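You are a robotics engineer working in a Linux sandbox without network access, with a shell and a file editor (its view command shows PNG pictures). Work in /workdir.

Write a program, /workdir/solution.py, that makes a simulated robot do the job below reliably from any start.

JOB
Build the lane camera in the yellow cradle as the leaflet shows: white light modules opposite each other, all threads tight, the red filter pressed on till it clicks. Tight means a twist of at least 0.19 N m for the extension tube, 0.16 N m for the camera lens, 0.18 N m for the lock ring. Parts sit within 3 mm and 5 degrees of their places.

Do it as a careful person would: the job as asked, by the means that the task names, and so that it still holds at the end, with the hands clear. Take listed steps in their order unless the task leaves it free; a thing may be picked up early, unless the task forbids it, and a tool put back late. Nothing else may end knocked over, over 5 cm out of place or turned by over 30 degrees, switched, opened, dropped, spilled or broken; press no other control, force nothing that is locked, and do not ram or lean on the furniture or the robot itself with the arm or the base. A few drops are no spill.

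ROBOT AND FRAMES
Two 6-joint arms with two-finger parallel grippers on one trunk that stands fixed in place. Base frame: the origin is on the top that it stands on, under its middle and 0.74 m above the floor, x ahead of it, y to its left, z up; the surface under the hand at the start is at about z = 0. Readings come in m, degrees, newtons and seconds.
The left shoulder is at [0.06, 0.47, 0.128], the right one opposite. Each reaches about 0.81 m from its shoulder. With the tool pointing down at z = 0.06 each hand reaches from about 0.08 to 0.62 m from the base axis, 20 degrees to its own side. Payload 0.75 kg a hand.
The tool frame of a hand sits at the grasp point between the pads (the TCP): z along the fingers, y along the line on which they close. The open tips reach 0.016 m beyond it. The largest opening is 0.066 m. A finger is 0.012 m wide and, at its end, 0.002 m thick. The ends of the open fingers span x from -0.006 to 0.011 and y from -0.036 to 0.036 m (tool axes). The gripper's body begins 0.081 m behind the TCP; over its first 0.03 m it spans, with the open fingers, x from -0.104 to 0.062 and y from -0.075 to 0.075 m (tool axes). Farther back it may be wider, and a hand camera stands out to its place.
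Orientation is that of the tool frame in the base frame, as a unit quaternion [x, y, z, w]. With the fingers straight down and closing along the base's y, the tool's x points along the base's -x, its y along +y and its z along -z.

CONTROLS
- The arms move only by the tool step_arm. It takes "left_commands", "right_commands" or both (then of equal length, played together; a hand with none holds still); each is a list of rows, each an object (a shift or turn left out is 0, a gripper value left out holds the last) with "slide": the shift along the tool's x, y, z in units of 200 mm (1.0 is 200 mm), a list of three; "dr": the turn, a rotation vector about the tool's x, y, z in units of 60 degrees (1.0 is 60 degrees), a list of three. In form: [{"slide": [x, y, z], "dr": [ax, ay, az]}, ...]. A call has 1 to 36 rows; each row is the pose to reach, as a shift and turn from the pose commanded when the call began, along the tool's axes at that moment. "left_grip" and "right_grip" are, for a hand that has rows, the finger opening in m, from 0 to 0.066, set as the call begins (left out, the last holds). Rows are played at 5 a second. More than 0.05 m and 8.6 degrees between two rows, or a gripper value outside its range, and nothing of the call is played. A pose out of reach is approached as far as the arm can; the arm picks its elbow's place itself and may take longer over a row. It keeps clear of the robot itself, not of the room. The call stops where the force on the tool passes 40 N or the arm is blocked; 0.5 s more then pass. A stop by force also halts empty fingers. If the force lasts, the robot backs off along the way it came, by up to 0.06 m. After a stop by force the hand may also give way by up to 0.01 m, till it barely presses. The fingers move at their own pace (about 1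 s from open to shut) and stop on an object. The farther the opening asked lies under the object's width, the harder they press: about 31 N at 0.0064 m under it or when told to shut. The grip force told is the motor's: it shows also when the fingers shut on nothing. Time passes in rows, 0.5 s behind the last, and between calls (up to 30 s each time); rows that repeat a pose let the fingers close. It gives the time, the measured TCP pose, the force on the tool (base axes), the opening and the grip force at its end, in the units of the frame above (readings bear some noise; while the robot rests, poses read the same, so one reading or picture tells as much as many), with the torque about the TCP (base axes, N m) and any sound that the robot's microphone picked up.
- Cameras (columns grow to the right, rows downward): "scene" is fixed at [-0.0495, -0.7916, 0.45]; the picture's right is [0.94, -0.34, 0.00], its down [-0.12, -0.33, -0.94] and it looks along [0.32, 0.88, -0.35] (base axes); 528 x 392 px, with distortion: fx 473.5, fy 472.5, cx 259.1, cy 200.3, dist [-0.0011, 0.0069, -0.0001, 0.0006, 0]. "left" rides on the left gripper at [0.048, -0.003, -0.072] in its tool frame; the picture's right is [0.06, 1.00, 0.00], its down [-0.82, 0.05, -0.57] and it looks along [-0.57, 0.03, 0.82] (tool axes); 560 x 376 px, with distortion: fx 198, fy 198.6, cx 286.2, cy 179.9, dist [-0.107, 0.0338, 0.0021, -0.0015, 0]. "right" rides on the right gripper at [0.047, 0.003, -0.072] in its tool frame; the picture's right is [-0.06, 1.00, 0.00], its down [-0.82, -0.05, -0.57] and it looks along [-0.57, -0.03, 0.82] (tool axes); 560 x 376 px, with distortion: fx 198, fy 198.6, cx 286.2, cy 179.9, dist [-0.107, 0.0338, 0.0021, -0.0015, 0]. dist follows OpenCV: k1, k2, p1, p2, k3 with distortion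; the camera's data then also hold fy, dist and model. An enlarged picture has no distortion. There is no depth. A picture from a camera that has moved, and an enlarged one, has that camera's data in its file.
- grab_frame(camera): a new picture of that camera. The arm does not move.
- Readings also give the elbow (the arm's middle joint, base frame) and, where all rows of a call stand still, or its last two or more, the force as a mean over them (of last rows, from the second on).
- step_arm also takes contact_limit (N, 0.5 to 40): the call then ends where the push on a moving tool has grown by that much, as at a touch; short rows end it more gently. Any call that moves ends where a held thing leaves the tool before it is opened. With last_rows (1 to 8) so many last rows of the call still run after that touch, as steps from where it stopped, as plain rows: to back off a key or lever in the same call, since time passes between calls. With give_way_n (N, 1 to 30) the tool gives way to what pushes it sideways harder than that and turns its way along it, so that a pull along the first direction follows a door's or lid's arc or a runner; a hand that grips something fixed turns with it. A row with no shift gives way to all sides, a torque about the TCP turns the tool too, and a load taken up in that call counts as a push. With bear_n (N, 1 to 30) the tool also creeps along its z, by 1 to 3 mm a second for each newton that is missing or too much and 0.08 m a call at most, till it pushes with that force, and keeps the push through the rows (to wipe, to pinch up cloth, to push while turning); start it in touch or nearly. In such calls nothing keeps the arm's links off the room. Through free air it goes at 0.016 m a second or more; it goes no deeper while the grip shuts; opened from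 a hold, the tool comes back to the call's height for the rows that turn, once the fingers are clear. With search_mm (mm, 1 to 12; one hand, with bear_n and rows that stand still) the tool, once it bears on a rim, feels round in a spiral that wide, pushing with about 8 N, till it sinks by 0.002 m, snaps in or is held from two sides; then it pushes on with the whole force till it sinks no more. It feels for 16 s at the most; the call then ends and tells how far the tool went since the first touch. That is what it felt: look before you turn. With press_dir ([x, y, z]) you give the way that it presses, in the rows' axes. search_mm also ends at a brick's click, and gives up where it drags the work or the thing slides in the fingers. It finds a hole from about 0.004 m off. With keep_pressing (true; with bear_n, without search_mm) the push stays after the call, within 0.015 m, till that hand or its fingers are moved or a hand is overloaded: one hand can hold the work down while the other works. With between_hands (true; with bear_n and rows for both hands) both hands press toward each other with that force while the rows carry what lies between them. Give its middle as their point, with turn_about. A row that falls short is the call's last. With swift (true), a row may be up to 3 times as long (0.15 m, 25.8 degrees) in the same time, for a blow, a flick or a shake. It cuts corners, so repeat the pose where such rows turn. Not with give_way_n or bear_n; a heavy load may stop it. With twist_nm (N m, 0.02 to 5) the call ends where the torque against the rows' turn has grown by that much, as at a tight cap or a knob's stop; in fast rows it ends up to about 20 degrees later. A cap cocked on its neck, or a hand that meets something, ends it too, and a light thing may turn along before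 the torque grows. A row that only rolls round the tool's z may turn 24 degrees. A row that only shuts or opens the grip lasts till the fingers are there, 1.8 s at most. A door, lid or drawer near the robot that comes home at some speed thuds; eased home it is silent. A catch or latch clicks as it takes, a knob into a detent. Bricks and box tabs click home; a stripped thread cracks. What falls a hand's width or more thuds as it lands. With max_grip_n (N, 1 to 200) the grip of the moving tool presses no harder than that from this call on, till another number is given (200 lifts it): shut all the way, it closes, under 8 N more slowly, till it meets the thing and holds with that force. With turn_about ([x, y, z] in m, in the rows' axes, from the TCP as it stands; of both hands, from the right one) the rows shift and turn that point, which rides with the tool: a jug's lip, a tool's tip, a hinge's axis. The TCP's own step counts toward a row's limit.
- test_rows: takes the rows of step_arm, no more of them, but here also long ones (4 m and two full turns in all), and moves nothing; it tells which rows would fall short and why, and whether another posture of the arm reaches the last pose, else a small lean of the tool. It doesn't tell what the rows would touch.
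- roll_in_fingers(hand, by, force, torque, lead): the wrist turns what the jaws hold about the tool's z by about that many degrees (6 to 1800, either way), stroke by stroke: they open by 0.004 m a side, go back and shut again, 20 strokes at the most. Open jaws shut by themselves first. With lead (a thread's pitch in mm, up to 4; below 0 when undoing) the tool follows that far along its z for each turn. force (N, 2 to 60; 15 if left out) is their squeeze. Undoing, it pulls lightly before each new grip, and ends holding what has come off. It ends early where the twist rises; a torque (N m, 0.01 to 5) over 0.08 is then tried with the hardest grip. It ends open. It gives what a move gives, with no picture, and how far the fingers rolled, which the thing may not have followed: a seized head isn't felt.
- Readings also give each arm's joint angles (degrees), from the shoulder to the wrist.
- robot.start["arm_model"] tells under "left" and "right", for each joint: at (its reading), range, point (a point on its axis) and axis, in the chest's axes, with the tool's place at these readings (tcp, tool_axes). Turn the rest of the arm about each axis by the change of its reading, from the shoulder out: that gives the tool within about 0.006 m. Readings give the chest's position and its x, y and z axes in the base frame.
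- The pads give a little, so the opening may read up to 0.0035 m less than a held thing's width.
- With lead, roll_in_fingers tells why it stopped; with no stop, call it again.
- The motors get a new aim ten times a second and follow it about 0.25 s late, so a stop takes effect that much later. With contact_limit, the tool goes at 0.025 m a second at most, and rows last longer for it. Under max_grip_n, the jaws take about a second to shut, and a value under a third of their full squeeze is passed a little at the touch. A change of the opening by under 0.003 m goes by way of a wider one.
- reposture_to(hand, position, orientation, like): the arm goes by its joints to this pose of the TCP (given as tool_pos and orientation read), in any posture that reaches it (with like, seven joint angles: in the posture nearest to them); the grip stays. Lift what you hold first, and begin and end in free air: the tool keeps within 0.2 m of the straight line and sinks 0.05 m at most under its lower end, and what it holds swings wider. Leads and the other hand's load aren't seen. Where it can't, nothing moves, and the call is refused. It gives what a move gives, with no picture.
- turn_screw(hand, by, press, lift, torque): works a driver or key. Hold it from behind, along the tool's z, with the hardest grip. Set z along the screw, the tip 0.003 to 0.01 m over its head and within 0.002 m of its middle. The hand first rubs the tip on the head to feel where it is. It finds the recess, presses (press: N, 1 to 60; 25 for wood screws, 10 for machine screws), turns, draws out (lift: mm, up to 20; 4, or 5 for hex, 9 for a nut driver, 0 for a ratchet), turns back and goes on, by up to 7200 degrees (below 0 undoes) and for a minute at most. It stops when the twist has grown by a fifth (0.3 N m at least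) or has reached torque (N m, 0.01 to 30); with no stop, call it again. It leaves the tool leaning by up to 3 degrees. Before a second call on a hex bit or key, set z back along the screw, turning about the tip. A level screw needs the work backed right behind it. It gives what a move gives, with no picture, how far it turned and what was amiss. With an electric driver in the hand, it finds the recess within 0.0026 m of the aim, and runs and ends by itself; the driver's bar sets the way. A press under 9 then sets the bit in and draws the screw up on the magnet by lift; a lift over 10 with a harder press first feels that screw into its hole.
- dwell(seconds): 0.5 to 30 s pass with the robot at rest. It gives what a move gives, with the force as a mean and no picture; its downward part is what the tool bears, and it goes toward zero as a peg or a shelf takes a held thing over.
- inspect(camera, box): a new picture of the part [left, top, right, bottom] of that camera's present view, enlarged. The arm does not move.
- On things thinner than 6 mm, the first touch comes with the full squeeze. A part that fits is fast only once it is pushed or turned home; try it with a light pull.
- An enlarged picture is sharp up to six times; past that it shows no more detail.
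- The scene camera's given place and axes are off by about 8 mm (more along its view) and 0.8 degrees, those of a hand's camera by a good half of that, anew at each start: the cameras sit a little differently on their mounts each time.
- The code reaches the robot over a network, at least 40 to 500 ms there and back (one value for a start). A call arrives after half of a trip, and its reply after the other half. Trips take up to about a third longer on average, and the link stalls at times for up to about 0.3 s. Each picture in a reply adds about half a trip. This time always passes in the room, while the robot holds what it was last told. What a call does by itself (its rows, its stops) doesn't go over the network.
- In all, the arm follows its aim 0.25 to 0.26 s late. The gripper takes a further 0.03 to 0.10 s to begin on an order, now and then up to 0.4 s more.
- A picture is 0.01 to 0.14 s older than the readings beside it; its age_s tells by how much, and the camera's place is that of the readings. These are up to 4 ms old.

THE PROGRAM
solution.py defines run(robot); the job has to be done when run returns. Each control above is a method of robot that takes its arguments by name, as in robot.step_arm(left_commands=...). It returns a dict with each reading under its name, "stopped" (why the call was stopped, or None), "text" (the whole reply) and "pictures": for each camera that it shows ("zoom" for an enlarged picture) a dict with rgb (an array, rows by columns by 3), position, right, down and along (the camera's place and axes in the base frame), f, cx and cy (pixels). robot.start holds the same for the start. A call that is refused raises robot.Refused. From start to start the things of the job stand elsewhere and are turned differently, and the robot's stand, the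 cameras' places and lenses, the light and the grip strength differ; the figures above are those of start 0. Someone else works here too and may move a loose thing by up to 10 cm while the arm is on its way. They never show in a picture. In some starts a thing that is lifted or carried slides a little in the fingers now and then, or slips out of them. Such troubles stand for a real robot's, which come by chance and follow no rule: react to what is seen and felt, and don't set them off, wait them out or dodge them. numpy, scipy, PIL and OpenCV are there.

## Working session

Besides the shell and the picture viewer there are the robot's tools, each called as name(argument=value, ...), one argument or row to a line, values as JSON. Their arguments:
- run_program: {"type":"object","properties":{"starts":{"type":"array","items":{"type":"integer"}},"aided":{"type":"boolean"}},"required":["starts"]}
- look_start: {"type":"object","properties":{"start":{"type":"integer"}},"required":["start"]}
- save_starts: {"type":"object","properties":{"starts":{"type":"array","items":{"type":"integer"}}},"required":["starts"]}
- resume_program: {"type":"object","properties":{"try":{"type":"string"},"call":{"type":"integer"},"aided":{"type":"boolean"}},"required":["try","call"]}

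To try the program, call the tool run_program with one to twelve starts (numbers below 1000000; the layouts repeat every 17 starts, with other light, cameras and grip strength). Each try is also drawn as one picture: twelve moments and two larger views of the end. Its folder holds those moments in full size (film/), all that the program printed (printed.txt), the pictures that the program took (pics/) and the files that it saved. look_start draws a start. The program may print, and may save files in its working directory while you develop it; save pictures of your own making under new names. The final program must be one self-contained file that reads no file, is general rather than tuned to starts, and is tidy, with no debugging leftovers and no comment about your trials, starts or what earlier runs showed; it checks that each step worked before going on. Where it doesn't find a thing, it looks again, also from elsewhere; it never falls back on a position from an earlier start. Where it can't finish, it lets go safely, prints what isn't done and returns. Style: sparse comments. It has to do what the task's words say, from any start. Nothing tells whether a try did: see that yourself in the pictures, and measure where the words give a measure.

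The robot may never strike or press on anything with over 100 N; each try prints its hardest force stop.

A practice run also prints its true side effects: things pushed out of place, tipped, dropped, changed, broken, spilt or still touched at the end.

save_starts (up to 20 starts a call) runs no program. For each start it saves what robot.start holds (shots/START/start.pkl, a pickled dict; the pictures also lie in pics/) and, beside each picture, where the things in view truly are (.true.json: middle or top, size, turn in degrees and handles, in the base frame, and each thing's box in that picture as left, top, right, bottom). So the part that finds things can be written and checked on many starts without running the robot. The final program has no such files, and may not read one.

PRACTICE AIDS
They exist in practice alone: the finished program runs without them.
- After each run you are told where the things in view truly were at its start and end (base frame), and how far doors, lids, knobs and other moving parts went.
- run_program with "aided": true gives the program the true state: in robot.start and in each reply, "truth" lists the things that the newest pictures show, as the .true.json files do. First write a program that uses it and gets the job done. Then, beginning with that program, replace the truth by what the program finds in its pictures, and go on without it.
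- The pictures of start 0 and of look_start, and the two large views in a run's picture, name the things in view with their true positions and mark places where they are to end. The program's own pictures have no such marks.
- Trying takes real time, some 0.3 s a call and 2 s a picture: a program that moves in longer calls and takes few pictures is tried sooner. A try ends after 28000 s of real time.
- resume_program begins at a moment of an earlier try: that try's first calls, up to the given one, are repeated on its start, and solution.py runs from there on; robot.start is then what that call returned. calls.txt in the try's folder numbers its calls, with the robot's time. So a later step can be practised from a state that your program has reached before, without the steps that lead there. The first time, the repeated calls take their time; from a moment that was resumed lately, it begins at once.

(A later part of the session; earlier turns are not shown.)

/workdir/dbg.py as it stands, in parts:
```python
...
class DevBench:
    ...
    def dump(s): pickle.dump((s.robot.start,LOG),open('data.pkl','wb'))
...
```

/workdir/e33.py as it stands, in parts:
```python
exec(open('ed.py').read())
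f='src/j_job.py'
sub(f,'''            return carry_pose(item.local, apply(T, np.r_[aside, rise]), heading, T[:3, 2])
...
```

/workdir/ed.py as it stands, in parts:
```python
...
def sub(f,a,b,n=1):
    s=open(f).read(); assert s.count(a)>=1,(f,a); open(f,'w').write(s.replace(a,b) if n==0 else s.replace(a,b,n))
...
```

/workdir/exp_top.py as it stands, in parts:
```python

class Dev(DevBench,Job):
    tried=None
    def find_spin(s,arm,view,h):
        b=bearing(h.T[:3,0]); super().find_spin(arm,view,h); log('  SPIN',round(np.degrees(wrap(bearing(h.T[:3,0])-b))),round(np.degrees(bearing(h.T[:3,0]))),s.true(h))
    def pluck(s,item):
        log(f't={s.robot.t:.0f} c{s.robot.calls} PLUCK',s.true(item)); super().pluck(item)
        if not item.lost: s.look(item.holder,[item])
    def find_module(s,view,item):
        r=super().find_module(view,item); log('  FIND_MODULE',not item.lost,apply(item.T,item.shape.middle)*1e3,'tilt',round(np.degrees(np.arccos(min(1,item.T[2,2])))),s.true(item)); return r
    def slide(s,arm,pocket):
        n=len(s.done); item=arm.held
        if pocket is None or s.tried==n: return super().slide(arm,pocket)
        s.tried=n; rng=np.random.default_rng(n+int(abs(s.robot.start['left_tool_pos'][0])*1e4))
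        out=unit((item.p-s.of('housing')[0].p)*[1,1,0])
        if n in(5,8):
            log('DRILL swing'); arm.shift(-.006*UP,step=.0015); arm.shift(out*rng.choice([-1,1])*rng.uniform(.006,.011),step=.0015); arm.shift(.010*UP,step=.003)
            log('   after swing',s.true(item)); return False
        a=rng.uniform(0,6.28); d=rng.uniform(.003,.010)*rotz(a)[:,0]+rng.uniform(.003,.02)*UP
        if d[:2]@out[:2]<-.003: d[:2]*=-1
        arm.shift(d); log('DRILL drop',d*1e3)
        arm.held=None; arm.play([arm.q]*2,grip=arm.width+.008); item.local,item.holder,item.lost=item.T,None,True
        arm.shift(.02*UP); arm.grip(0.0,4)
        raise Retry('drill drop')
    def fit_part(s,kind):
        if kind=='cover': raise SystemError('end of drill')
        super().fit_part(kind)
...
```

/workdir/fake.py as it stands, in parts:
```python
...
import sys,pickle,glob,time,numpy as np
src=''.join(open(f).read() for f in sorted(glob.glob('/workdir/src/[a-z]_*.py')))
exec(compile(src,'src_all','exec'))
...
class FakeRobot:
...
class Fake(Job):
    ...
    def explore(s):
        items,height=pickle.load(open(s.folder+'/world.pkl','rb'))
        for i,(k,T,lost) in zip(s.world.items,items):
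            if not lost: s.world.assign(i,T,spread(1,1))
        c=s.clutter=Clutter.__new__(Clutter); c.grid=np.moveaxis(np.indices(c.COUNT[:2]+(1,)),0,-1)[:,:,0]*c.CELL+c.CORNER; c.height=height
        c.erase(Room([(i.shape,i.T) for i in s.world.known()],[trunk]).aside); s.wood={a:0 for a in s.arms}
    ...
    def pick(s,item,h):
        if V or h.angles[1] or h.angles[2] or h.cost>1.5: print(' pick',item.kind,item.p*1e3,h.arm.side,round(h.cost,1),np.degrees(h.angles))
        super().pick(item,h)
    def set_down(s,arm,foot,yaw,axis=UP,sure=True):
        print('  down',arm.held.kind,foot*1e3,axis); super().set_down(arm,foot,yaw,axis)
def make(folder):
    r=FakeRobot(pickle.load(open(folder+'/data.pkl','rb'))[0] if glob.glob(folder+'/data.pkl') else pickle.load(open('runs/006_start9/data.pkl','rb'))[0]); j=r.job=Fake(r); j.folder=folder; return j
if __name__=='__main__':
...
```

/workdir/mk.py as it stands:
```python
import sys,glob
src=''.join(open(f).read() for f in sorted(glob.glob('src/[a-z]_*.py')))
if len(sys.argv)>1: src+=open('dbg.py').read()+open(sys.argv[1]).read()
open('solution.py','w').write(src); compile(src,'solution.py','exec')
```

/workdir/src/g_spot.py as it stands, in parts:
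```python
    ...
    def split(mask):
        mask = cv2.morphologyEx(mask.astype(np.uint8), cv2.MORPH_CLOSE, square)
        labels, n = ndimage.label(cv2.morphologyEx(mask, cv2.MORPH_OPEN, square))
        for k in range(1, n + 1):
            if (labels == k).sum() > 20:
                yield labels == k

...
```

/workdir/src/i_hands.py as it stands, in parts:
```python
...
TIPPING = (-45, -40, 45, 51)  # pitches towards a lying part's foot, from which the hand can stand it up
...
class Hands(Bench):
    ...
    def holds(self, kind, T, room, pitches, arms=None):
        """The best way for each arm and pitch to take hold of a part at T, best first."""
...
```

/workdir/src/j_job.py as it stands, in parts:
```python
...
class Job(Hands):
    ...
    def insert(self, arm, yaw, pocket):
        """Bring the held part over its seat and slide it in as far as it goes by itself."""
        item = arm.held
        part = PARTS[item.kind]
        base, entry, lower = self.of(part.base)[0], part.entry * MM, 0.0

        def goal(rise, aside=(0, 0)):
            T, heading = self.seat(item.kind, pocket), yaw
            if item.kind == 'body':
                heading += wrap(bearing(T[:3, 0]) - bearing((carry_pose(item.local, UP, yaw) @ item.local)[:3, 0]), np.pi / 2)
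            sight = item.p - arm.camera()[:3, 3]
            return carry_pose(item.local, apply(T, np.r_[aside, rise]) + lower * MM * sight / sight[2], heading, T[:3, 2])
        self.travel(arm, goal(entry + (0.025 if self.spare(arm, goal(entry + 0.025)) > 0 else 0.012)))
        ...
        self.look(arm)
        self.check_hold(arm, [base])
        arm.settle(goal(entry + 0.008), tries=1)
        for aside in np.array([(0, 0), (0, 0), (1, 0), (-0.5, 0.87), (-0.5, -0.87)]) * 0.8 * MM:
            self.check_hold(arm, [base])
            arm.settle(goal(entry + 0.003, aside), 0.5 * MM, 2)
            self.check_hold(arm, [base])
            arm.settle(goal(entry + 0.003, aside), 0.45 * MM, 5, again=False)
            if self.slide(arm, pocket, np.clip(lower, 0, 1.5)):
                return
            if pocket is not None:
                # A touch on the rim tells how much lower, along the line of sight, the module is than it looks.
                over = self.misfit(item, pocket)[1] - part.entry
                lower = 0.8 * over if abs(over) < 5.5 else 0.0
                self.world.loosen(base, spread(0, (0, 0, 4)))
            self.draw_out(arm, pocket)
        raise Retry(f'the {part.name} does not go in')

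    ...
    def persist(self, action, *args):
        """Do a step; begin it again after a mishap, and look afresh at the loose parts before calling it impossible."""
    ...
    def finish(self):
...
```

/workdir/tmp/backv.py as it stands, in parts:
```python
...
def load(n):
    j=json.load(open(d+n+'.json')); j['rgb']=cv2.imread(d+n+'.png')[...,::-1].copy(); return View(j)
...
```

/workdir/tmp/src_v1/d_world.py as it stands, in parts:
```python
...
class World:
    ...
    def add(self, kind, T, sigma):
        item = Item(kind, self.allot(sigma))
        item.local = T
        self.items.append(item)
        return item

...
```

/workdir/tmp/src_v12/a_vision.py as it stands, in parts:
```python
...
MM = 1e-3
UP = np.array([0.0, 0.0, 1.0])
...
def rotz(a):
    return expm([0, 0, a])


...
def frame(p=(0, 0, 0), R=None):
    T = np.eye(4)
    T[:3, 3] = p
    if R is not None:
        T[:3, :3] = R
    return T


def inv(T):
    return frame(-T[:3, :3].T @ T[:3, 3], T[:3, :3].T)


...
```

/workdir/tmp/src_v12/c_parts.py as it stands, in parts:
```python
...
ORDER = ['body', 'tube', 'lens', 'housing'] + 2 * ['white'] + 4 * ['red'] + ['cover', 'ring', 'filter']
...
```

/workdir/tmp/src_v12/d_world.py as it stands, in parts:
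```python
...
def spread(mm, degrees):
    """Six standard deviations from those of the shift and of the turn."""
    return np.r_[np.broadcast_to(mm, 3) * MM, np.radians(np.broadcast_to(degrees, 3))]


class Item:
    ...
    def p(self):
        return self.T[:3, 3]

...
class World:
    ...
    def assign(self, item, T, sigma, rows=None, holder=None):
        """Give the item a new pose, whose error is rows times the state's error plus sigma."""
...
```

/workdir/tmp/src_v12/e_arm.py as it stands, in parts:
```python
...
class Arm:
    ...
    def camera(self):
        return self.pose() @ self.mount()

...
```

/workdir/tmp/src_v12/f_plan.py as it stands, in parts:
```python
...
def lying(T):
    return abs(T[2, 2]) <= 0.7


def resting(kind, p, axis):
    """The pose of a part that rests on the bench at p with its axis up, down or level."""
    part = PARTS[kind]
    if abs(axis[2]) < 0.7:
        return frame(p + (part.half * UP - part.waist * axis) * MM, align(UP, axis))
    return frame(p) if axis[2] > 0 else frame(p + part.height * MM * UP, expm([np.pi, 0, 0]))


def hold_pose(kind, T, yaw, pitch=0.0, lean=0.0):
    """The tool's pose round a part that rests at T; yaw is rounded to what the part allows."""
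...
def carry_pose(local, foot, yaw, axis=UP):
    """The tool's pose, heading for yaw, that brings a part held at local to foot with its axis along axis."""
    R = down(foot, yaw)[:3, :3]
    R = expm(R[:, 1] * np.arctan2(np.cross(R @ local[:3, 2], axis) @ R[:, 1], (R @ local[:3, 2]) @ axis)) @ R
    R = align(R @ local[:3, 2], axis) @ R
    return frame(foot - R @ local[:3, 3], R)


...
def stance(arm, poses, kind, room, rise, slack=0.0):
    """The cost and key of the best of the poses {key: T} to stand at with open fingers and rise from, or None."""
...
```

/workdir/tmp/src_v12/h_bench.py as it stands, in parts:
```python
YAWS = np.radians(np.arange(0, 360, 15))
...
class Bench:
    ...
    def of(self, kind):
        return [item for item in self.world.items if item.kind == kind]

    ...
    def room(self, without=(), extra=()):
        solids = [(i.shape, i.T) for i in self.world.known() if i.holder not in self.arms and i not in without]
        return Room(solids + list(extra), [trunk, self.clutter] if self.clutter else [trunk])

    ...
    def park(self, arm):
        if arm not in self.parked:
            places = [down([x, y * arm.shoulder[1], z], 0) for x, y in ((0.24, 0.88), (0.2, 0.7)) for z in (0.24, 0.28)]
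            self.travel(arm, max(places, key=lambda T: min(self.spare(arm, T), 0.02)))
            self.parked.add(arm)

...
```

```bash
cd /workdir && export OMP_NUM_THREADS=1 OPENBLAS_NUM_THREADS=1 && cat > e34.py <<'E'
exec(open('ed.py').read())
f='src/j_job.py'
sub(f,'''            sight = item.p - arm.camera()[:3, 3]
''','''            ray = item.p - arm.camera()[:3, 3]
''')
sub(f,'lower * MM * sight / sight[2]','deeper * MM * ray / ray[2]')
sub(f,'base, entry, lower =','base, entry, deeper =')
sub(f,'np.clip(lower, 0, 1.5)','np.clip(deeper, 0, 1.5)')
sub(f,'lower = 0.8 * over','deeper = 0.8 * over')
E
python3 e34.py && cat > exp_back.py <<'E'

import inspect as _inspect
class Dev(DevBench,Job):
    faked=set(); drill=True
    def sight(s,arm,item,*a,**k):
        r=super().sight(arm,item,*a,**k)
        if s.drill and _inspect.stack()[1].function=='pick' and item.kind in('body','lens','red','tube') and item.kind not in s.faked and item.p[2]<.05:
            s.faked.add(item.kind); log('FAKED',item.kind); return False
        return r
    def exile(s,item,lie):
        was=item.T; room=s.room([item])
        for h in s.holds(item.kind,item.T,room,[0,20,-20,35,-35,50] if lying(item.T) else TIPPING if lie else [0]):
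            local=inv(hold_pose(item.kind,item.T,*h.angles))@item.T; side=np.sign(h.arm.shoulder[1])
            for y in (.14,.17,.2,.24):
                for hd in (np.radians([-60,-90,120,90,60,-120,0,180]) if lie else [0]):
                    T=resting(item.kind,np.array([-.035,side*y,0]),rotz(hd)[:,0] if lie else UP)
                    yaws=[hd+np.pi*(local[0,2]>0)] if lie else YAWS
                    way=stance(h.arm,{a:carry_pose(local,T[:3,3],a,T[:3,2]) for a in yaws},item.kind,room,.04)
                    if way and way[0]<3:
                        s.pick(item,h); s.set_down(h.arm,T[:3,3],way[1],T[:3,2]); s.park(h.arm)
                        log('EXILED',item.kind,item.p*1e3); item.local=frame([.12,side*.12,0]); item.lost=True; return
        log('NO EXILE',item.kind)
    def build(s):
        s.explore()
        lens=s.of('lens')[0]
        s.drill=np.hypot(*(lens.p[:2]-[.268,.154]))>.03 and np.hypot(*(lens.p[:2]-[.385,.135]))>.0
        s.drill=lying(lens.T)
        s.persist(s.make_room)
        for kind in ORDER:
            if s.drill and kind=='lens':
                with suppress(Impossible): s.persist(s.exile,lens,True)
            if s.drill and kind=='white' and 'white' not in s.done:
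                for it in s.of('white')+s.of('red')[:1]:
                    with suppress(Impossible):
                        if it is not s.of('white')[1]: s.persist(s.exile,it,False)
            if kind=='cover' or s.drill and s.done.count('red')==1: break
            s.persist(s.fit_part,kind); s.done.append(kind)
HARD=2000
TIME_LIMIT=1600
Job=Dev
_run=run
def run(robot):
    try: _run(robot)
    finally: pickle.dump((robot.start,LOG),open('data.pkl','wb')); print('cpu',round(time.process_time()))
E
cat > tmp/dry.py <<'E'
import sys; sys.path.insert(0,'/workdir')
from fake import *
log=print
code=open('/workdir/exp_back.py').read().split('HARD=')[0].replace('DevBench,Job','Fake')
exec(code)
def seek(s,item):
    s.world.assign(item,item.hid,spread(1,1)); print('seek',item.kind,item.p*1e3)
Dev.seek=seek
_ld=Dev.let_down
def ld(s,arm,*a):
    it=arm.held; _ld(s,arm,*a); it.hid=it.T
Dev.let_down=ld
for w in sys.argv[1:]:
    print('====',w); Dev.faked=set()
    r=FakeRobot(pickle.load(open(w+'/data.pkl','rb'))[0]); j=r.job=Dev(r); j.folder=w
    try: j.build()
    except (Impossible,Retry) as e: print('FAIL',repr(e))
    j.finish(); print(j.done,r.calls)
E
(python3 tmp/dry.py runs/020_start32 runs/023_start122 > tmp/d1.txt 2>&1 &) ; python3 tmp/dry.py runs/023_start133 runs/023_start135 > tmp/d2.txt 2>&1; sleep 5; cut -c1-150 tmp/d1.txt tmp/d2.txt
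```

```text
==== runs/020_start32
Traceback (most recent call last):
  File "/workdir/tmp/dry.py", line 15, in <module>
    r=FakeRobot(pickle.load(open(w+'/data.pkl','rb'))[0]); j=r.job=Dev(r); j.folder=w
                            ~~~~^^^^^^^^^^^^^^^^^^^^
FileNotFoundError: [Errno 2] No such file or directory: 'runs/020_start32/data.pkl'
==== runs/023_start133
  down white [ 100. -120.    0.] [0. 0. 1.]
 pick body [107.  -0.  -0.] right 1.7 [36.  0.  0.]
FAKED body
Trying again: the camera body did not come up as it was held
seek body [107.  -0.   1.]
FAKED tube
Trying again: the extension tube did not come up as it was held
seek tube [104. 160.   1.]
FAKED lens
Trying again: the camera lens did not come up as it was held
seek lens [454. 246.  23.]
 pick lens [454. 246.  23.] left 0.2 [-28.  20.   0.]
  down lens [-48. 163.  21.] [ 1. -1.  0.]
EXILED lens [-48. 163.  21.]
seek lens [-48. 163.  21.]
 pick lens [-48. 163.  21.] left 0.6 [-60.   0. -16.]
  down lens [ 87. 143.  21.] [ 1. -1.  0.]
 pick lens [ 87. 143.  21.] left 1.1 [-60. -40.  -8.]
  down lens [145. -30.   0.] [0. 0. 1.]
  down white [ -35. -140.    0.] [0. 0. 1.]
EXILED white [ -35. -140.    0.]
seek white [ -35. -140.    0.]
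FAKED red
Trying again: the red light module did not come up as it was held
Traceback (most recent call last):
  File "/workdir/tmp/dry.py", line 16, in <module>
    try: j.build()
         ~~~~~~~^^
  File "<string>", line 35, in build
  File "src_all", line 2068, in persist
    self.recover(attempt > 0)
    ~~~~~~~~~~~~^^^^^^^^^^^^^
  File "src_all", line 2051, in recover
    self.study_housing(lost)
    ~~~~~~~~~~~~~~~~~~^^^^^^
  File "src_all", line 1976, in study_housing
    if self.visit(arm, frame(0.05 * UP) @ hold_pose('red', seat, *angles)):
       ~~~~~~~~~~^^^^^^^^^^^^^^^^^^^^^^^^^^^^^^^^^^^^^^^^^^^^^^^^^^^^^^^^^
  File "src_all", line 1390, in visit
    arm.find_fingers(self.least_fingers[arm])
    ~~~~~~~~~~~~~~~~^^^^^^^^^^^^^^^^^^^^^^^^^
  File "src_all", line 878, in find_fingers
    shots.append((self.picture([180, 95, 392, 237]), finger_edges(self.width)))
                  ~~~~~~~~~~~~^^^^^^^^^^^^^^^^^^^^^
  File "src_all", line 724, in picture
    view = View(self.robot.inspect(camera=self.side, box=[int(b) for b in box])['pictures']['zoom'])
                ^^^^^^^^^^^^^^^^^^
AttributeError: 'FakeRobot' object has no attribute 'inspect'
```

```bash
cd /workdir && cp -r src tmp/src_v13 && python3 mk.py && cp solution.py tmp/solution_v13.py && python3 mk.py exp_back.py
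```

```text
(no output)
```

run_program(
  starts=[269,270,271,275,277,249],
  aided=true,
)

```text
start 269: the program ran to its end; ended at 898 s after 572 calls; force stops 0; side effects: none; picture: runs/029_start269/film.png
truly, at the start (base frame, m): camera body middle [0.111, 0.001, 0.026], turned 35.0 degrees; ring light housing middle [0.229, -0.152, 0.014], turned -100.0 degrees; white light module middle [0.248, 0.001, 0.011], turned -89.0 degrees; red light module middle [0.394, -0.392, 0.011], turned -146.0 degrees; red light module middle [0.419, 0.078, 0.011], turned 78.0 degrees; white light module middle [0.202, 0.071, 0.011], turned 105.0 degrees; red light module middle [0.081, -0.269, 0.011], turned 175.0 degrees; red light module middle [0.324, -0.417, 0.011], turned -62.0 degrees; window cover middle [0.37, -0.174, 0.008], turned 97.0 degrees; extension tube middle [0.109, 0.161, 0.012], turned -53.0 degrees; camera lens middle [0.495, 0.226, 0.02], turned -117.0 degrees; lock ring middle [0.277, 0.092, 0.007], turned -162.0 degrees; red filter middle [0.59, 0.19, 0.009], turned 8.0 degrees; optics holder middle [0.283, 0.229, 0.005], turned -58.0 degrees; module holder middle [0.3, -0.31, 0.005], turned -90.0 degrees; leaflet middle [0.561, -0.102, 0.133], turned -90.0 degrees
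truly, at the end (base frame, m): camera body middle [0.31, -0.02, 0.034], turned 90.0 degrees; ring light housing middle [0.31, -0.02, 0.118], turned -100.0 degrees; white light module middle [0.317, 0.018, 0.119], turned -40.0 degrees; red light module middle [-0.042, -0.124, 0.011], turned -46.0 degrees; red light module middle [0.419, 0.078, 0.011], turned 78.0 degrees; white light module middle [0.303, -0.058, 0.119], turned 81.0 degrees; red light module middle [0.274, -0.033, 0.119], turned 104.0 degrees; red light module middle [0.324, -0.417, 0.011], turned -62.0 degrees; window cover middle [0.37, -0.174, 0.008], turned 97.0 degrees; extension tube middle [0.31, -0.02, 0.067], turned 13.0 degrees; camera lens middle [0.31, -0.02, 0.117], turned 144.0 degrees; lock ring middle [0.277, 0.092, 0.007], turned -162.0 degrees; red filter middle [0.59, 0.19, 0.009], turned 8.0 degrees; steel nest pin middle [0.246, -0.486, 0.041], turned -90.0 degrees; steel nest pin middle [0.3, -0.486, 0.041], turned -90.0 degrees; brass datum pin middle [0.354, -0.486, 0.041], turned -90.0 degrees
Trying again: the camera body did not come up as it was held
Trying again: the extension tube did not come up as it was held
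Trying again: the camera lens did not come up as it was held
Trying again: the red light module did not come up as it was held
The camera is built.
cpu 70

start 270: the program ran to its end; ended at 1277 s after 781 calls; force stops 0; side effects: none; picture: runs/029_start270/film.png
truly, at the start (base frame, m): camera body middle [0.2, -0.033, 0.026], turned 72.0 degrees; ring light housing middle [0.146, -0.152, 0.014], turned 10.0 degrees; red light module middle [0.201, 0.046, 0.011], turned -79.0 degrees; red light module middle [0.196, -0.327, 0.011], turned -31.0 degrees; white light module middle [0.497, -0.212, 0.011], turned -88.0 degrees; red light module middle [0.24, -0.129, 0.011], turned 74.0 degrees; red light module middle [0.422, -0.397, 0.011], turned 17.0 degrees; window cover middle [0.387, -0.108, 0.008], turned -64.0 degrees; extension tube middle [0.112, 0.197, 0.012], turned 60.0 degrees; camera lens middle [0.437, 0.197, 0.02], turned -116.0 degrees; lock ring middle [0.286, 0.171, 0.007], turned -122.0 degrees; red filter middle [0.37, 0.196, 0.009], turned 61.0 degrees; optics holder middle [0.334, 0.316, 0.005], turned -79.0 degrees; module holder middle [0.3, -0.26, 0.005], turned -90.0 degrees; leaflet middle [0.585, 0.066, 0.133], turned -87.0 degrees; brass datum pin middle [0.354, -0.436, 0.041], turned -90.0 degrees
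truly, at the end (base frame, m): camera body middle [0.31, 0.03, 0.034], turned 90.0 degrees; ring light housing middle [0.31, 0.029, 0.118], turned 24.0 degrees; white light module middle [0.306, -0.009, 0.119], turned 52.0 degrees; red light module middle [0.201, 0.046, 0.011], turned -79.0 degrees; red light module middle [0.196, -0.328, 0.011], turned -31.0 degrees; white light module middle [0.314, 0.068, 0.119], turned 161.0 degrees; red light module middle [0.275, 0.014, 0.119], turned 59.0 degrees; red light module middle [0.422, -0.397, 0.011], turned 17.0 degrees; window cover middle [0.387, -0.108, 0.008], turned -64.0 degrees; extension tube middle [0.31, 0.03, 0.067], turned 125.0 degrees; camera lens middle [0.31, 0.03, 0.117], turned -41.0 degrees; lock ring middle [0.286, 0.171, 0.007], turned -122.0 degrees; red filter middle [0.37, 0.196, 0.009], turned 61.0 degrees; steel nest pin middle [0.246, -0.436, 0.041], turned -90.0 degrees; steel nest pin middle [0.3, -0.436, 0.041], turned -90.0 degrees; steel nest pin middle [0.3, -0.49, 0.041], turned -90.0 degrees
Trying again: the camera body did not come up as it was held
Trying again: the camera body is not where it was
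Trying again: the extension tube did not come up as it was held
Trying again: the camera lens did not come up as it was held
Trying again: no camera lens is to be seen
Trying again: no camera lens is to be seen
Trying again: the red light module did not come up as it was held
The camera is built.
cpu 99

start 271: the program ran to its end; ended at 1196 s after 736 calls; force stops 1, the hardest at 41 N; side effects: none; picture: runs/029_start271/film.png
truly, at the start (base frame, m): camera body middle [0.14, -0.074, 0.026], turned -173.0 degrees; ring light housing middle [0.255, -0.118, 0.014], turned -93.0 degrees; white light module middle [0.42, -0.371, 0.011], turned 54.0 degrees; red light module middle [0.268, -0.364, 0.011], turned 70.0 degrees; red light module middle [0.444, -0.209, 0.011], turned 3.0 degrees; red light module middle [0.15, -0.143, 0.011], turned -94.0 degrees; red light module middle [0.502, -0.214, 0.011], turned 91.0 degrees; window cover middle [0.391, -0.099, 0.008], turned -102.0 degrees; extension tube middle [0.189, 0.041, 0.012], turned 107.0 degrees; camera lens middle [0.45, 0.313, 0.019], turned 102.0 degrees; lock ring middle [0.417, 0.027, 0.007], turned -84.0 degrees; red filter middle [0.233, 0.199, 0.009], turned 138.0 degrees; leaflet middle [0.58, 0.093, 0.133], turned -90.0 degrees; module holder middle [0.3, -0.26, 0.005], turned -90.0 degrees; steel nest pin middle [0.3, -0.436, 0.041], turned -90.0 degrees; steel nest pin middle [0.246, -0.436, 0.041], turned -90.0 degrees
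truly, at the end (base frame, m): camera body middle [0.31, 0.03, 0.034], turned 90.0 degrees; ring light housing middle [0.31, 0.03, 0.118], turned -63.0 degrees; white light module middle [0.331, 0.062, 0.119], turned 30.0 degrees; red light module middle [0.268, -0.364, 0.011], turned 70.0 degrees; red light module middle [-0.041, -0.138, 0.01], turned 44.0 degrees; white light module middle [0.289, -0.002, 0.119], turned -130.0 degrees; red light module middle [0.328, -0.005, 0.119], turned -51.0 degrees; red light module middle [0.502, -0.214, 0.011], turned 91.0 degrees; window cover middle [0.391, -0.099, 0.008], turned -102.0 degrees; extension tube middle [0.31, 0.03, 0.067], turned 66.0 degrees; camera lens middle [0.31, 0.03, 0.117], turned -125.0 degrees; lock ring middle [0.354, 0.208, 0.007], turned -84.0 degrees; red filter middle [0.233, 0.199, 0.009], turned 138.0 degrees; steel nest pin middle [0.246, -0.436, 0.041], turned -90.0 degrees; steel nest pin middle [0.3, -0.436, 0.041], turned -90.0 degrees; optics holder middle [0.234, 0.308, 0.005], turned -76.0 degrees
Trying again: the camera body did not come up as it was held
Trying again: the extension tube did not come up as it was held
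Trying again: the camera lens did not come up as it was held
Trying again: the red light module did not come up as it was held
Trying again: stopped in row 1 (right hand): the force on the tool passed its limit at 41 N (the readings are from after the stop); the commanded pose is now the measured one
Trying again: the white light module is not where it was
The camera is built.
cpu 92

start 275: the program ran to its end; ended at 1174 s after 701 calls; force stops 0; side effects: none; picture: runs/029_start275/film.png
truly, at the start (base frame, m): camera body middle [0.258, 0.193, 0.026], turned 5.0 degrees; ring light housing middle [0.197, -0.05, 0.014], turned -92.0 degrees; white light module middle [0.132, -0.221, 0.011], turned 133.0 degrees; red light module middle [0.081, 0.056, 0.011], turned 91.0 degrees; red light module middle [0.403, -0.167, 0.011], turned 83.0 degrees; white light module middle [0.095, -0.09, 0.011], turned -47.0 degrees; red light module middle [0.12, 0.057, 0.011], turned 165.0 degrees; red light module middle [0.375, 0.089, 0.011], turned 147.0 degrees; window cover middle [0.335, -0.068, 0.008], turned -87.0 degrees; extension tube middle [0.148, 0.158, 0.012], turned -98.0 degrees; camera lens middle [0.242, 0.372, 0.024], turned -141.0 degrees; red filter middle [0.264, 0.262, 0.009], turned -169.0 degrees; steel nest pin middle [0.304, -0.494, 0.041], turned -90.0 degrees; brass datum pin middle [0.304, -0.386, 0.041], turned -90.0 degrees; steel nest pin middle [0.25, -0.494, 0.041], turned -90.0 degrees; steel nest pin middle [0.25, -0.44, 0.041], turned -90.0 degrees
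truly, at the end (base frame, m): camera body middle [0.26, 0.08, 0.034], turned -90.0 degrees; ring light housing middle [0.26, 0.08, 0.118], turned -75.0 degrees; white light module middle [0.25, 0.118, 0.119], turned 27.0 degrees; red light module middle [0.081, 0.056, 0.011], turned 91.0 degrees; red light module middle [-0.086, -0.162, 0.011], turned -153.0 degrees; white light module middle [0.269, 0.043, 0.119], turned -46.0 degrees; red light module middle [0.297, 0.07, 0.119], turned -15.0 degrees; red light module middle [0.389, 0.003, 0.011], turned 146.0 degrees; window cover middle [0.335, -0.068, 0.008], turned -87.0 degrees; extension tube middle [0.26, 0.08, 0.067], turned -107.0 degrees; camera lens middle [0.26, 0.08, 0.117], turned -134.0 degrees; red filter middle [0.264, 0.262, 0.009], turned -169.0 degrees; steel nest pin middle [0.25, -0.44, 0.041], turned -90.0 degrees; steel nest pin middle [0.25, -0.386, 0.041], turned -90.0 degrees; steel nest pin middle [0.196, -0.386, 0.041], turned -90.0 degrees; brass datum pin middle [0.304, -0.386, 0.041], turned -90.0 degrees
Trying again: the red light module is not where it was
Trying again: the camera body did not come up as it was held
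Trying again: the extension tube did not come up as it was held
Trying again: the camera lens did not come up as it was held
Trying again: the red light module did not come up as it was held
The camera is built.
cpu 95

start 277: the program ran to its end; ended at 804 s after 530 calls; force stops 0; side effects: none; picture: runs/029_start277/film.png
truly, at the start (base frame, m): camera body middle [0.385, 0.183, 0.026], turned 22.0 degrees; ring light housing middle [0.142, -0.053, 0.014], turned -91.0 degrees; red light module middle [0.368, -0.243, 0.011], turned -78.0 degrees; red light module middle [0.109, -0.284, 0.011], turned 135.0 degrees; white light module middle [0.335, 0.098, 0.011], turned 40.0 degrees; red light module middle [0.415, -0.273, 0.011], turned 38.0 degrees; red light module middle [0.261, -0.372, 0.011], turned -171.0 degrees; window cover middle [0.339, -0.101, 0.008], turned -86.0 degrees; extension tube middle [0.252, 0.384, 0.012], turned 104.0 degrees; camera lens middle [0.268, 0.154, 0.044], turned -151.0 degrees; lock ring middle [0.096, 0.115, 0.007], turned -22.0 degrees; red filter middle [0.348, 0.013, 0.009], turned 51.0 degrees; leaflet middle [0.539, 0.03, 0.133], turned -90.0 degrees; module holder middle [0.25, -0.26, 0.005], turned -90.0 degrees; optics holder middle [0.27, 0.28, 0.005], turned -90.0 degrees; brass datum pin middle [0.304, -0.436, 0.041], turned -90.0 degrees
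truly, at the end (base frame, m): camera body middle [0.26, 0.03, 0.034], turned 0.0 degrees; ring light housing middle [0.261, 0.03, 0.118], turned -71.0 degrees; white light module middle [0.273, -0.006, 0.119], turned 178.0 degrees; red light module middle [0.223, 0.038, 0.119], turned -151.0 degrees; red light module middle [0.299, 0.023, 0.119], turned 48.0 degrees; white light module middle [0.249, 0.066, 0.119], turned 57.0 degrees; red light module middle [0.236, 0.001, 0.119], turned 71.0 degrees; red light module middle [0.286, 0.059, 0.119], turned -18.0 degrees; window cover middle [0.339, -0.101, 0.008], turned -86.0 degrees; extension tube middle [0.26, 0.03, 0.067], turned 81.0 degrees; camera lens middle [0.26, 0.03, 0.117], turned -144.0 degrees; lock ring middle [0.096, 0.115, 0.007], turned -22.0 degrees; steel nest pin middle [0.25, -0.436, 0.041], turned -90.0 degrees; steel nest pin middle [0.196, -0.436, 0.041], turned -90.0 degrees; brass datum pin middle [0.304, -0.436, 0.041], turned -90.0 degrees; steel nest pin middle [0.25, -0.49, 0.041], turned -90.0 degrees
The camera is built.
cpu 63

start 249: the program ran to its end; ended at 787 s after 497 calls; force stops 0; side effects: none; picture: runs/029_start249/film.png
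truly, at the start (base frame, m): camera body middle [0.427, 0.33, 0.026], turned -176.0 degrees; ring light housing middle [0.143, -0.052, 0.014], turned -33.0 degrees; white light module middle [0.379, -0.015, 0.011], turned -163.0 degrees; red light module middle [0.126, -0.221, 0.011], turned -84.0 degrees; red light module middle [0.351, -0.386, 0.011], turned 135.0 degrees; white light module middle [0.405, 0.058, 0.011], turned -174.0 degrees; red light module middle [0.453, -0.324, 0.011], turned 21.0 degrees; red light module middle [0.072, -0.163, 0.011], turned 98.0 degrees; window cover middle [0.39, -0.176, 0.008], turned -162.0 degrees; extension tube middle [0.295, 0.125, 0.012], turned 138.0 degrees; camera lens middle [0.105, 0.112, 0.044], turned 127.0 degrees; lock ring middle [0.35, 0.35, 0.007], turned -73.0 degrees; red filter middle [0.508, 0.23, 0.009], turned -64.0 degrees; optics holder middle [0.32, 0.23, 0.005], turned -90.0 degrees; module holder middle [0.3, -0.31, 0.005], turned -90.0 degrees; leaflet middle [0.591, -0.03, 0.133], turned -88.0 degrees
truly, at the end (base frame, m): camera body middle [0.31, -0.02, 0.034], turned 180.0 degrees; ring light housing middle [0.311, -0.02, 0.118], turned -49.0 degrees; white light module middle [0.298, -0.056, 0.119], turned -75.0 degrees; red light module middle [0.335, -0.049, 0.119], turned -29.0 degrees; red light module middle [0.348, -0.012, 0.119], turned 102.0 degrees; white light module middle [0.323, 0.016, 0.119], turned 78.0 degrees; red light module middle [0.285, 0.01, 0.119], turned 151.0 degrees; red light module middle [0.273, -0.027, 0.119], turned 19.0 degrees; window cover middle [0.39, -0.176, 0.008], turned -162.0 degrees; extension tube middle [0.31, -0.02, 0.067], turned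 145.0 degrees; camera lens middle [0.31, -0.02, 0.117], turned 89.0 degrees; lock ring middle [0.35, 0.35, 0.007], turned -73.0 degrees; red filter middle [0.508, 0.23, 0.009], turned -64.0 degrees; steel nest pin middle [0.246, -0.486, 0.041], turned -90.0 degrees; steel nest pin middle [0.3, -0.486, 0.041], turned -90.0 degrees; brass datum pin middle [0.354, -0.486, 0.041], turned -90.0 degrees
The camera is built.
cpu 63
```

```bash
cd /workdir; for s in 271 275 270 269; do echo "=== $s"; grep -E "^t=|EXILE|FAKED|!!!!|studied" runs/029_start$s/log.txt | cut -c1-130 | grep -v "CHECK_SEAT\|SCREW"; done | head -230
```

```text
=== 271
t=75 c60 RELOCATE ring[420.8  27.9  -0. ]  
t=75 c60 PICK ring[420.8  27.9  -0. ] left cost0.4 [315.  15.   0.]
t=97 c72 SET_DOWN left   
t=107 c80 FIT_PART body
t=107 c80 PICK body[143.2 -73.9   0.1] left cost0.2 [277.   0.   0.]
FAKED body
!!!! pick Retry('the camera body did not come up as it was held')
t=124 c95 SEEK_ON_STACK body[142.1 -66.1   7.2]
t=124 c95 SEEK body[142.1 -66.1   7.2]
t=129 c99 FIT_PART body
t=129 c99 PICK body[142.  -71.2   0.1] left cost0.5 [7. 0. 0.]
t=142 c110 INSERT left  
t=163 c125 FIT_PART tube
t=163 c125 PICK tube[191.3  41.4  -0.1] left cost0.1 [285.   0.   0.]
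FAKED tube
!!!! pick Retry('the extension tube did not come up as it was held')
t=183 c141 SEEK_ON_STACK tube[191.2  39.1   0.3]
t=183 c141 SEEK tube[191.2  39.1   0.3]
t=187 c145 STUDY tube
  studied [-0.  0. 10.] -> [ 0. -0. 10.] [191.   38.6   0.1]  TRUE [0.188, 0.039] z0.0 yaw107 tilt0
t=194 c149 FIT_PART tube
t=194 c149 PICK tube[191.   38.6   0.1] left cost0.2 [330.   0.   0.]
t=207 c161 INSERT left  
t=328 c223 PICK lens[409.9 309.6  22.4] left cost0.4 [ 8. 20. -8.]
FAKED lens
!!!! pick Retry('the camera lens did not come up as it was held')
t=348 c238 SEEK_ON_STACK lens[410.1 309.7  23.3]
t=348 c238 SEEK lens[410.1 309.7  23.3]
t=352 c242 PICK lens[410.1 310.3  25.2] left cost0.6 [  7.   0. -16.]
t=364 c253 SET_DOWN left   
EXILED lens [-32.1 120.9  20.4]
t=390 c264 SEEK_ON_STACK lens[120. 120.   0.]
t=390 c264 SEEK lens[120. 120.   0.]
t=408 c275 FIT_PART lens
t=408 c275 RELOCATE lens[-32.4 119.1  21.2] 
t=408 c275 PICK lens[-32.4 119.1  21.2] left cost3.8 [119. -40.  -8.]
t=422 c286 SET_DOWN left   
t=438 c294 PICK lens[142.8  92.6   1. ] left cost0.1 [285.   0.   0.]
t=455 c305 INSERT left  
t=555 c354 FIT_PART housing
t=555 c354 RELOCATE housing[ 258.1 -117.7   -0.6] 
t=555 c354 PICK housing[ 258.1 -117.7   -0.6] right cost0.1 [60.  0.  0.]
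t=576 c366 SET_DOWN right   
t=588 c375 PICK housing[144.8  89.1   0.7] left cost0.0 [285.   0.   0.]
t=610 c388 INSERT left  
t=632 c402 PICK white[ 423.4 -370.2    0.1] right cost0.3 [0. 0. 0.]
t=650 c414 SET_DOWN right   
EXILED white [ -33.4 -141.3    2.3]
t=674 c424 SEEK white[ 120. -120.    0.]
t=682 c428 STUDY white
  studied [ 0.  0. 10.] -> [ 0.  0. 10.] [ -34.3 -141.1    0. ]  TRUE [-0.036, -0.142] z0.0 yaw84 tilt0
t=690 c432 PICK red[ 447.5 -208.2    0.4] right cost0.1 [15.  0.  0.]
FAKED red
!!!! pick Retry('the red light module did not come up as it was held')
t=722 c451 SEEK red[ 447.8 -208.     0.2]
t=733 c456 STUDY red
  studied [ 0. -0. 10.] -> [-0. -0. 10.] [ 447.8 -207.2    0. ]  TRUE [0.446, -0.209] z0.0 yaw4 tilt0
t=740 c460 PICK red[ 447.8 -207.2    0. ] right cost0.2 [90.  0.  0.]
t=754 c471 SET_DOWN right   
!!!! set_down Retry('stopped in row 1 (right hand): the force on the tool passed its limit at 41 N (the readings are from after th
t=770 c479 PUT_ASIDE right
t=770 c481 SET_DOWN right    True
t=795 c494 SEEK red[140.6 -52.7  -8.2]
t=799 c497 STUDY red
  studied [-0.  0. 10.] -> [-0. -0. 10.] [139.8 -62.    0. ]  TRUE [0.138, -0.063] z0.0 yaw-5 tilt0
t=816 c503 PICK red[139.8 -62.    0. ] right cost0.1 [75.  0.  0.]
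t=828 c514 SET_DOWN right   
EXILED red [ -34.2 -141.     0.8]
t=854 c528 SEEK red[ 120. -120.    0.]
t=998 c614 FIT_PART white
t=998 c614 PICK white[ 101.2 -237.2    0.1] right cost0.0 [75.  0.  0.]
t=1013 c626 INSERT right  3
t=1032 c640 FIT_PART white
t=1032 c640 RELOCATE white[ -36.5 -138.7   -0.1] 
t=1032 c640 PICK white[ -36.5 -138.7   -0.1] right cost0.3 [120.  15.   0.]
!!!! pick Retry('the white light module is not where it was')
t=1050 c647 SEEK white[ -36.4 -138.7   -0.1]
t=1064 c653 STUDY white
  studied [-0. -0. 10.] -> [-0. -0. 10.] [ -13.2 -167.9    0. ]  TRUE [-0.015, -0.17] z0.0 yaw81 tilt0
t=1072 c657 FIT_PART white
t=1072 c657 RELOCATE white[ -13.2 -167.9    0. ] 
t=1072 c657 PICK white[ -13.2 -167.9    0. ] right cost0.1 [135.   0.   0.]
t=1085 c668 SET_DOWN right   
t=1099 c676 PICK white[133.3 108.4   1.6] left cost0.0 [285.   0.   0.]
t=1121 c688 INSERT left  0
t=1146 c707 FIT_PART red
t=1146 c707 PICK red[ 153.  -142.     0.6] right cost0.0 [75.  0.  0.]
t=1167 c719 INSERT right  4
t=1190 c735 FINISH
=== 275
t=83 c67 RELOCATE red[374.5  91.5   0.5]  
t=83 c67 PICK red[374.5  91.5   0.5] left cost0.2 [315.  15.   0.]
!!!! pick Retry('the red light module is not where it was')
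t=98 c72 SEEK red[374.5  91.5   0.5]
t=102 c76 STUDY red
  studied [-0.  0. 10.] -> [ 0.  0. 10.] [389.   5.   0.]  TRUE [0.389, 0.003] z0.0 yaw146 tilt0
t=110 c80 FIT_PART body
t=110 c80 PICK body[256.6 196.    0.2] left cost0.1 [275.   0.   0.]
FAKED body
!!!! pick Retry('the camera body did not come up as it was held')
t=135 c97 SEEK_ON_STACK body[255.3 194.6  -0.1]
t=135 c97 SEEK body[255.3 194.6  -0.1]
t=139 c101 FIT_PART body
t=139 c101 PICK body[255.  194.5   0. ] left cost0.2 [5. 0. 0.]
t=153 c112 INSERT left  
t=178 c129 FIT_PART tube
t=178 c129 PICK tube[145.9 160.1  -0.5] left cost0.1 [270.   0.   0.]
FAKED tube
!!!! pick Retry('the extension tube did not come up as it was held')
t=199 c145 SEEK_ON_STACK tube[147.8 159.9  -0.1]
t=199 c145 SEEK tube[147.8 159.9  -0.1]
t=204 c150 STUDY tube
  studied [-0. -0. 10.] -> [ 0.  0. 10.] [148.7 159.9   0. ]  TRUE [0.15, 0.158] z0.0 yaw-99 tilt0
t=213 c154 FIT_PART tube
t=213 c154 PICK tube[148.7 159.9   0. ] left cost0.1 [315.   0.   0.]
t=226 c165 INSERT left  
t=328 c213 PICK lens[205.4 409.2  17.9] left cost0.4 [-42. -20.  -8.]
FAKED lens
!!!! pick Retry('the camera lens did not come up as it was held')
t=352 c228 SEEK_ON_STACK lens[208.3 402.9  20.3]
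t=352 c228 SEEK lens[208.3 402.9  20.3]
t=394 c268 PICK lens[208.7 403.8  22.6] left cost0.3 [-42.   0.  -8.]
t=410 c279 SET_DOWN left   
EXILED lens [-21.1 123.6  20.2]
t=435 c290 SEEK_ON_STACK lens[120. 120.   0.]
t=435 c290 SEEK lens[120. 120.   0.]
t=465 c307 FIT_PART lens
t=465 c307 RELOCATE lens[-24.9 122.7  19.1] 
t=465 c307 PICK lens[-24.9 122.7  19.1] left cost4.1 [116. -40.  -8.]
t=484 c318 SET_DOWN left   
t=510 c327 PICK lens[492.4 449.9   1.3] left cost0.1 [0. 0. 0.]
t=527 c338 INSERT left  
t=644 c390 FIT_PART housing
t=644 c390 PICK housing[195.1 -48.5  -0.4] left cost0.1 [285.   0.   0.]
t=664 c404 INSERT left  
t=686 c418 PICK white[ 131.2 -220.3    0.3] right cost0.0 [75.  0.  0.]
t=708 c430 SET_DOWN right   
EXILED white [ -34.  -138.7   -0. ]
t=726 c439 SEEK white[ 120. -120.    0.]
t=734 c444 STUDY white
  studied [ 0.  0. 10.] -> [-0. -0. 10.] [ -33.5 -138.1    0. ]  TRUE [-0.032, -0.139] z0.0 yaw88 tilt0
t=743 c448 PICK red[ 401.1 -165.9    0.6] right cost0.4 [345.   0.   0.]
FAKED red
!!!! pick Retry('the red light module did not come up as it was held')
t=781 c467 SEEK red[ 401.1 -166.5    0. ]
t=793 c474 STUDY red
  studied [-0. -0. 10.] -> [-0.  0. 10.] [ 400.9 -166.5    0. ]  TRUE [0.402, -0.169] z0.0 yaw84 tilt0
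t=801 c478 PICK red[ 400.9 -166.5    0. ] right cost0.5 [75.  0.  0.]
t=817 c490 SET_DOWN right   
EXILED red [ -35.3 -135.8    3.2]
t=841 c500 SEEK red[ 120. -120.    0.]
t=1004 c599 FIT_PART white
t=1004 c599 PICK white[ 94.4 -89.6   0.2] left cost0.4 [285.   0.   0.]
t=1028 c612 INSERT left  4
t=1050 c628 FIT_PART white
t=1050 c628 RELOCATE white[ -33.7 -135.8    0.3] 
t=1050 c628 PICK white[ -33.7 -135.8    0.3] right cost0.3 [135.  15.   0.]
t=1072 c640 SET_DOWN right   
t=1084 c648 PICK white[146.  -57.9   0.9] left cost0.1 [285.   0.   0.]
t=1106 c660 INSERT left  1
t=1128 c675 FIT_PART red
t=1128 c675 PICK red[118.9  58.2   0.7] left cost0.8 [165.   0.   0.]
t=1144 c686 INSERT left  5
t=1169 c700 FINISH
=== 270
t=73 c59 FIT_PART body
t=73 c59 PICK body[200.  -33.4   0. ] left cost0.1 [252.   0.   0.]
FAKED body
!!!! pick Retry('the camera body did not come up as it was held')
t=103 c75 SEEK_ON_STACK body[200.3 -31.8   0.2]
t=103 c75 SEEK body[200.3 -31.8   0.2]
t=106 c79 FIT_PART body
t=106 c79 PICK body[201.8 -32.1  -0. ] left cost0.2 [342.   0.   0.]
!!!! pick Retry('the camera body is not where it was')
t=114 c86 SEEK_ON_STACK body[191.6 -27.6  -0. ]
t=114 c86 SEEK body[191.6 -27.6  -0. ]
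t=119 c90 FIT_PART body
t=119 c90 PICK body[126.8   0.8  -0. ] left cost0.3 [252.   0.   0.]
t=132 c102 INSERT left  
t=156 c121 FIT_PART tube
t=156 c121 PICK tube[111.2 196.7   0.2] left cost0.1 [285.   0.   0.]
FAKED tube
!!!! pick Retry('the extension tube did not come up as it was held')
t=179 c139 SEEK_ON_STACK tube[112.7 195.9   0.2]
t=179 c139 SEEK tube[112.7 195.9   0.2]
t=183 c143 STUDY tube
  studied [-0. -0. 10.] -> [-0. -0. 10.] [113.  195.3   0. ]  TRUE [0.113, 0.196] z0.0 yaw60 tilt0
t=191 c147 FIT_PART tube
t=191 c147 PICK tube[113.  195.3   0. ] left cost0.2 [240.   0.   0.]
t=205 c159 INSERT left  
t=311 c212 PICK lens[424.3 238.5  21.9] left cost0.7 [-71.  20.   8.]
FAKED lens
!!!! pick Retry('the camera lens did not come up as it was held')
t=338 c231 SEEK_ON_STACK lens[423.3 239.8  24.6]
t=338 c231 SEEK lens[423.3 239.8  24.6]
t=344 c235 PICK lens[441.4 245.6  21.4] left cost0.9 [-77.   0.  16.]
t=358 c247 SET_DOWN left   
EXILED lens [-26.3 120.9  22.1]
t=382 c257 SEEK_ON_STACK lens[120. 120.   0.]
t=382 c257 SEEK lens[120. 120.   0.]
t=536 c344 FIT_PART lens
!!!! fit_part Retry('no camera lens is to be seen')
t=536 c344 SEEK_ON_STACK lens[120.1 120.2   0.1]
t=536 c344 SEEK lens[120.1 120.2   0.1]
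t=691 c433 FIT_PART lens
!!!! fit_part Retry('no camera lens is to be seen')
t=691 c433 SEEK_ON_STACK lens[120.  120.5   0.3]
t=691 c433 SEEK lens[120.  120.5   0.3]
t=770 c481 FIT_PART lens
t=770 c481 RELOCATE lens[-26.8 123.4  20.4] 
t=770 c481 PICK lens[-26.8 123.4  20.4] left cost4.1 [119. -40.  -8.]
t=797 c495 SET_DOWN left   
t=813 c503 PICK lens[114.1 135.8   0.8] left cost0.1 [285.   0.   0.]
t=829 c514 INSERT left  
t=939 c568 FIT_PART housing
t=939 c568 RELOCATE housing[ 146.1 -152.4   -0.7] 
t=939 c568 PICK housing[ 146.1 -152.4   -0.7] right cost0.0 [75.  0.  0.]
t=960 c580 SET_DOWN right   
t=970 c589 PICK housing[145.1 -60.3  -0.3] left cost0.1 [285.   0.   0.]
t=992 c602 INSERT left  
t=1020 c620 PICK white[ 498.7 -212.1    0.3] right cost0.6 [90.  0.  0.]
t=1040 c633 SET_DOWN right   
EXILED white [ -34.2 -139.4    0.8]
t=1064 c643 SEEK white[ 120. -120.    0.]
t=1071 c647 STUDY white
  studied [ 0.  0. 10.] -> [ 0. -0. 10.] [ -35.8 -139.5    0. ]  TRUE [-0.035, -0.139] z0.0 yaw-148 tilt0
NO EXILE red
t=1079 c651 FIT_PART white
t=1079 c651 PICK white[ 121.3 -282.5   -0.1] right cost0.1 [75.  0.  0.]
```

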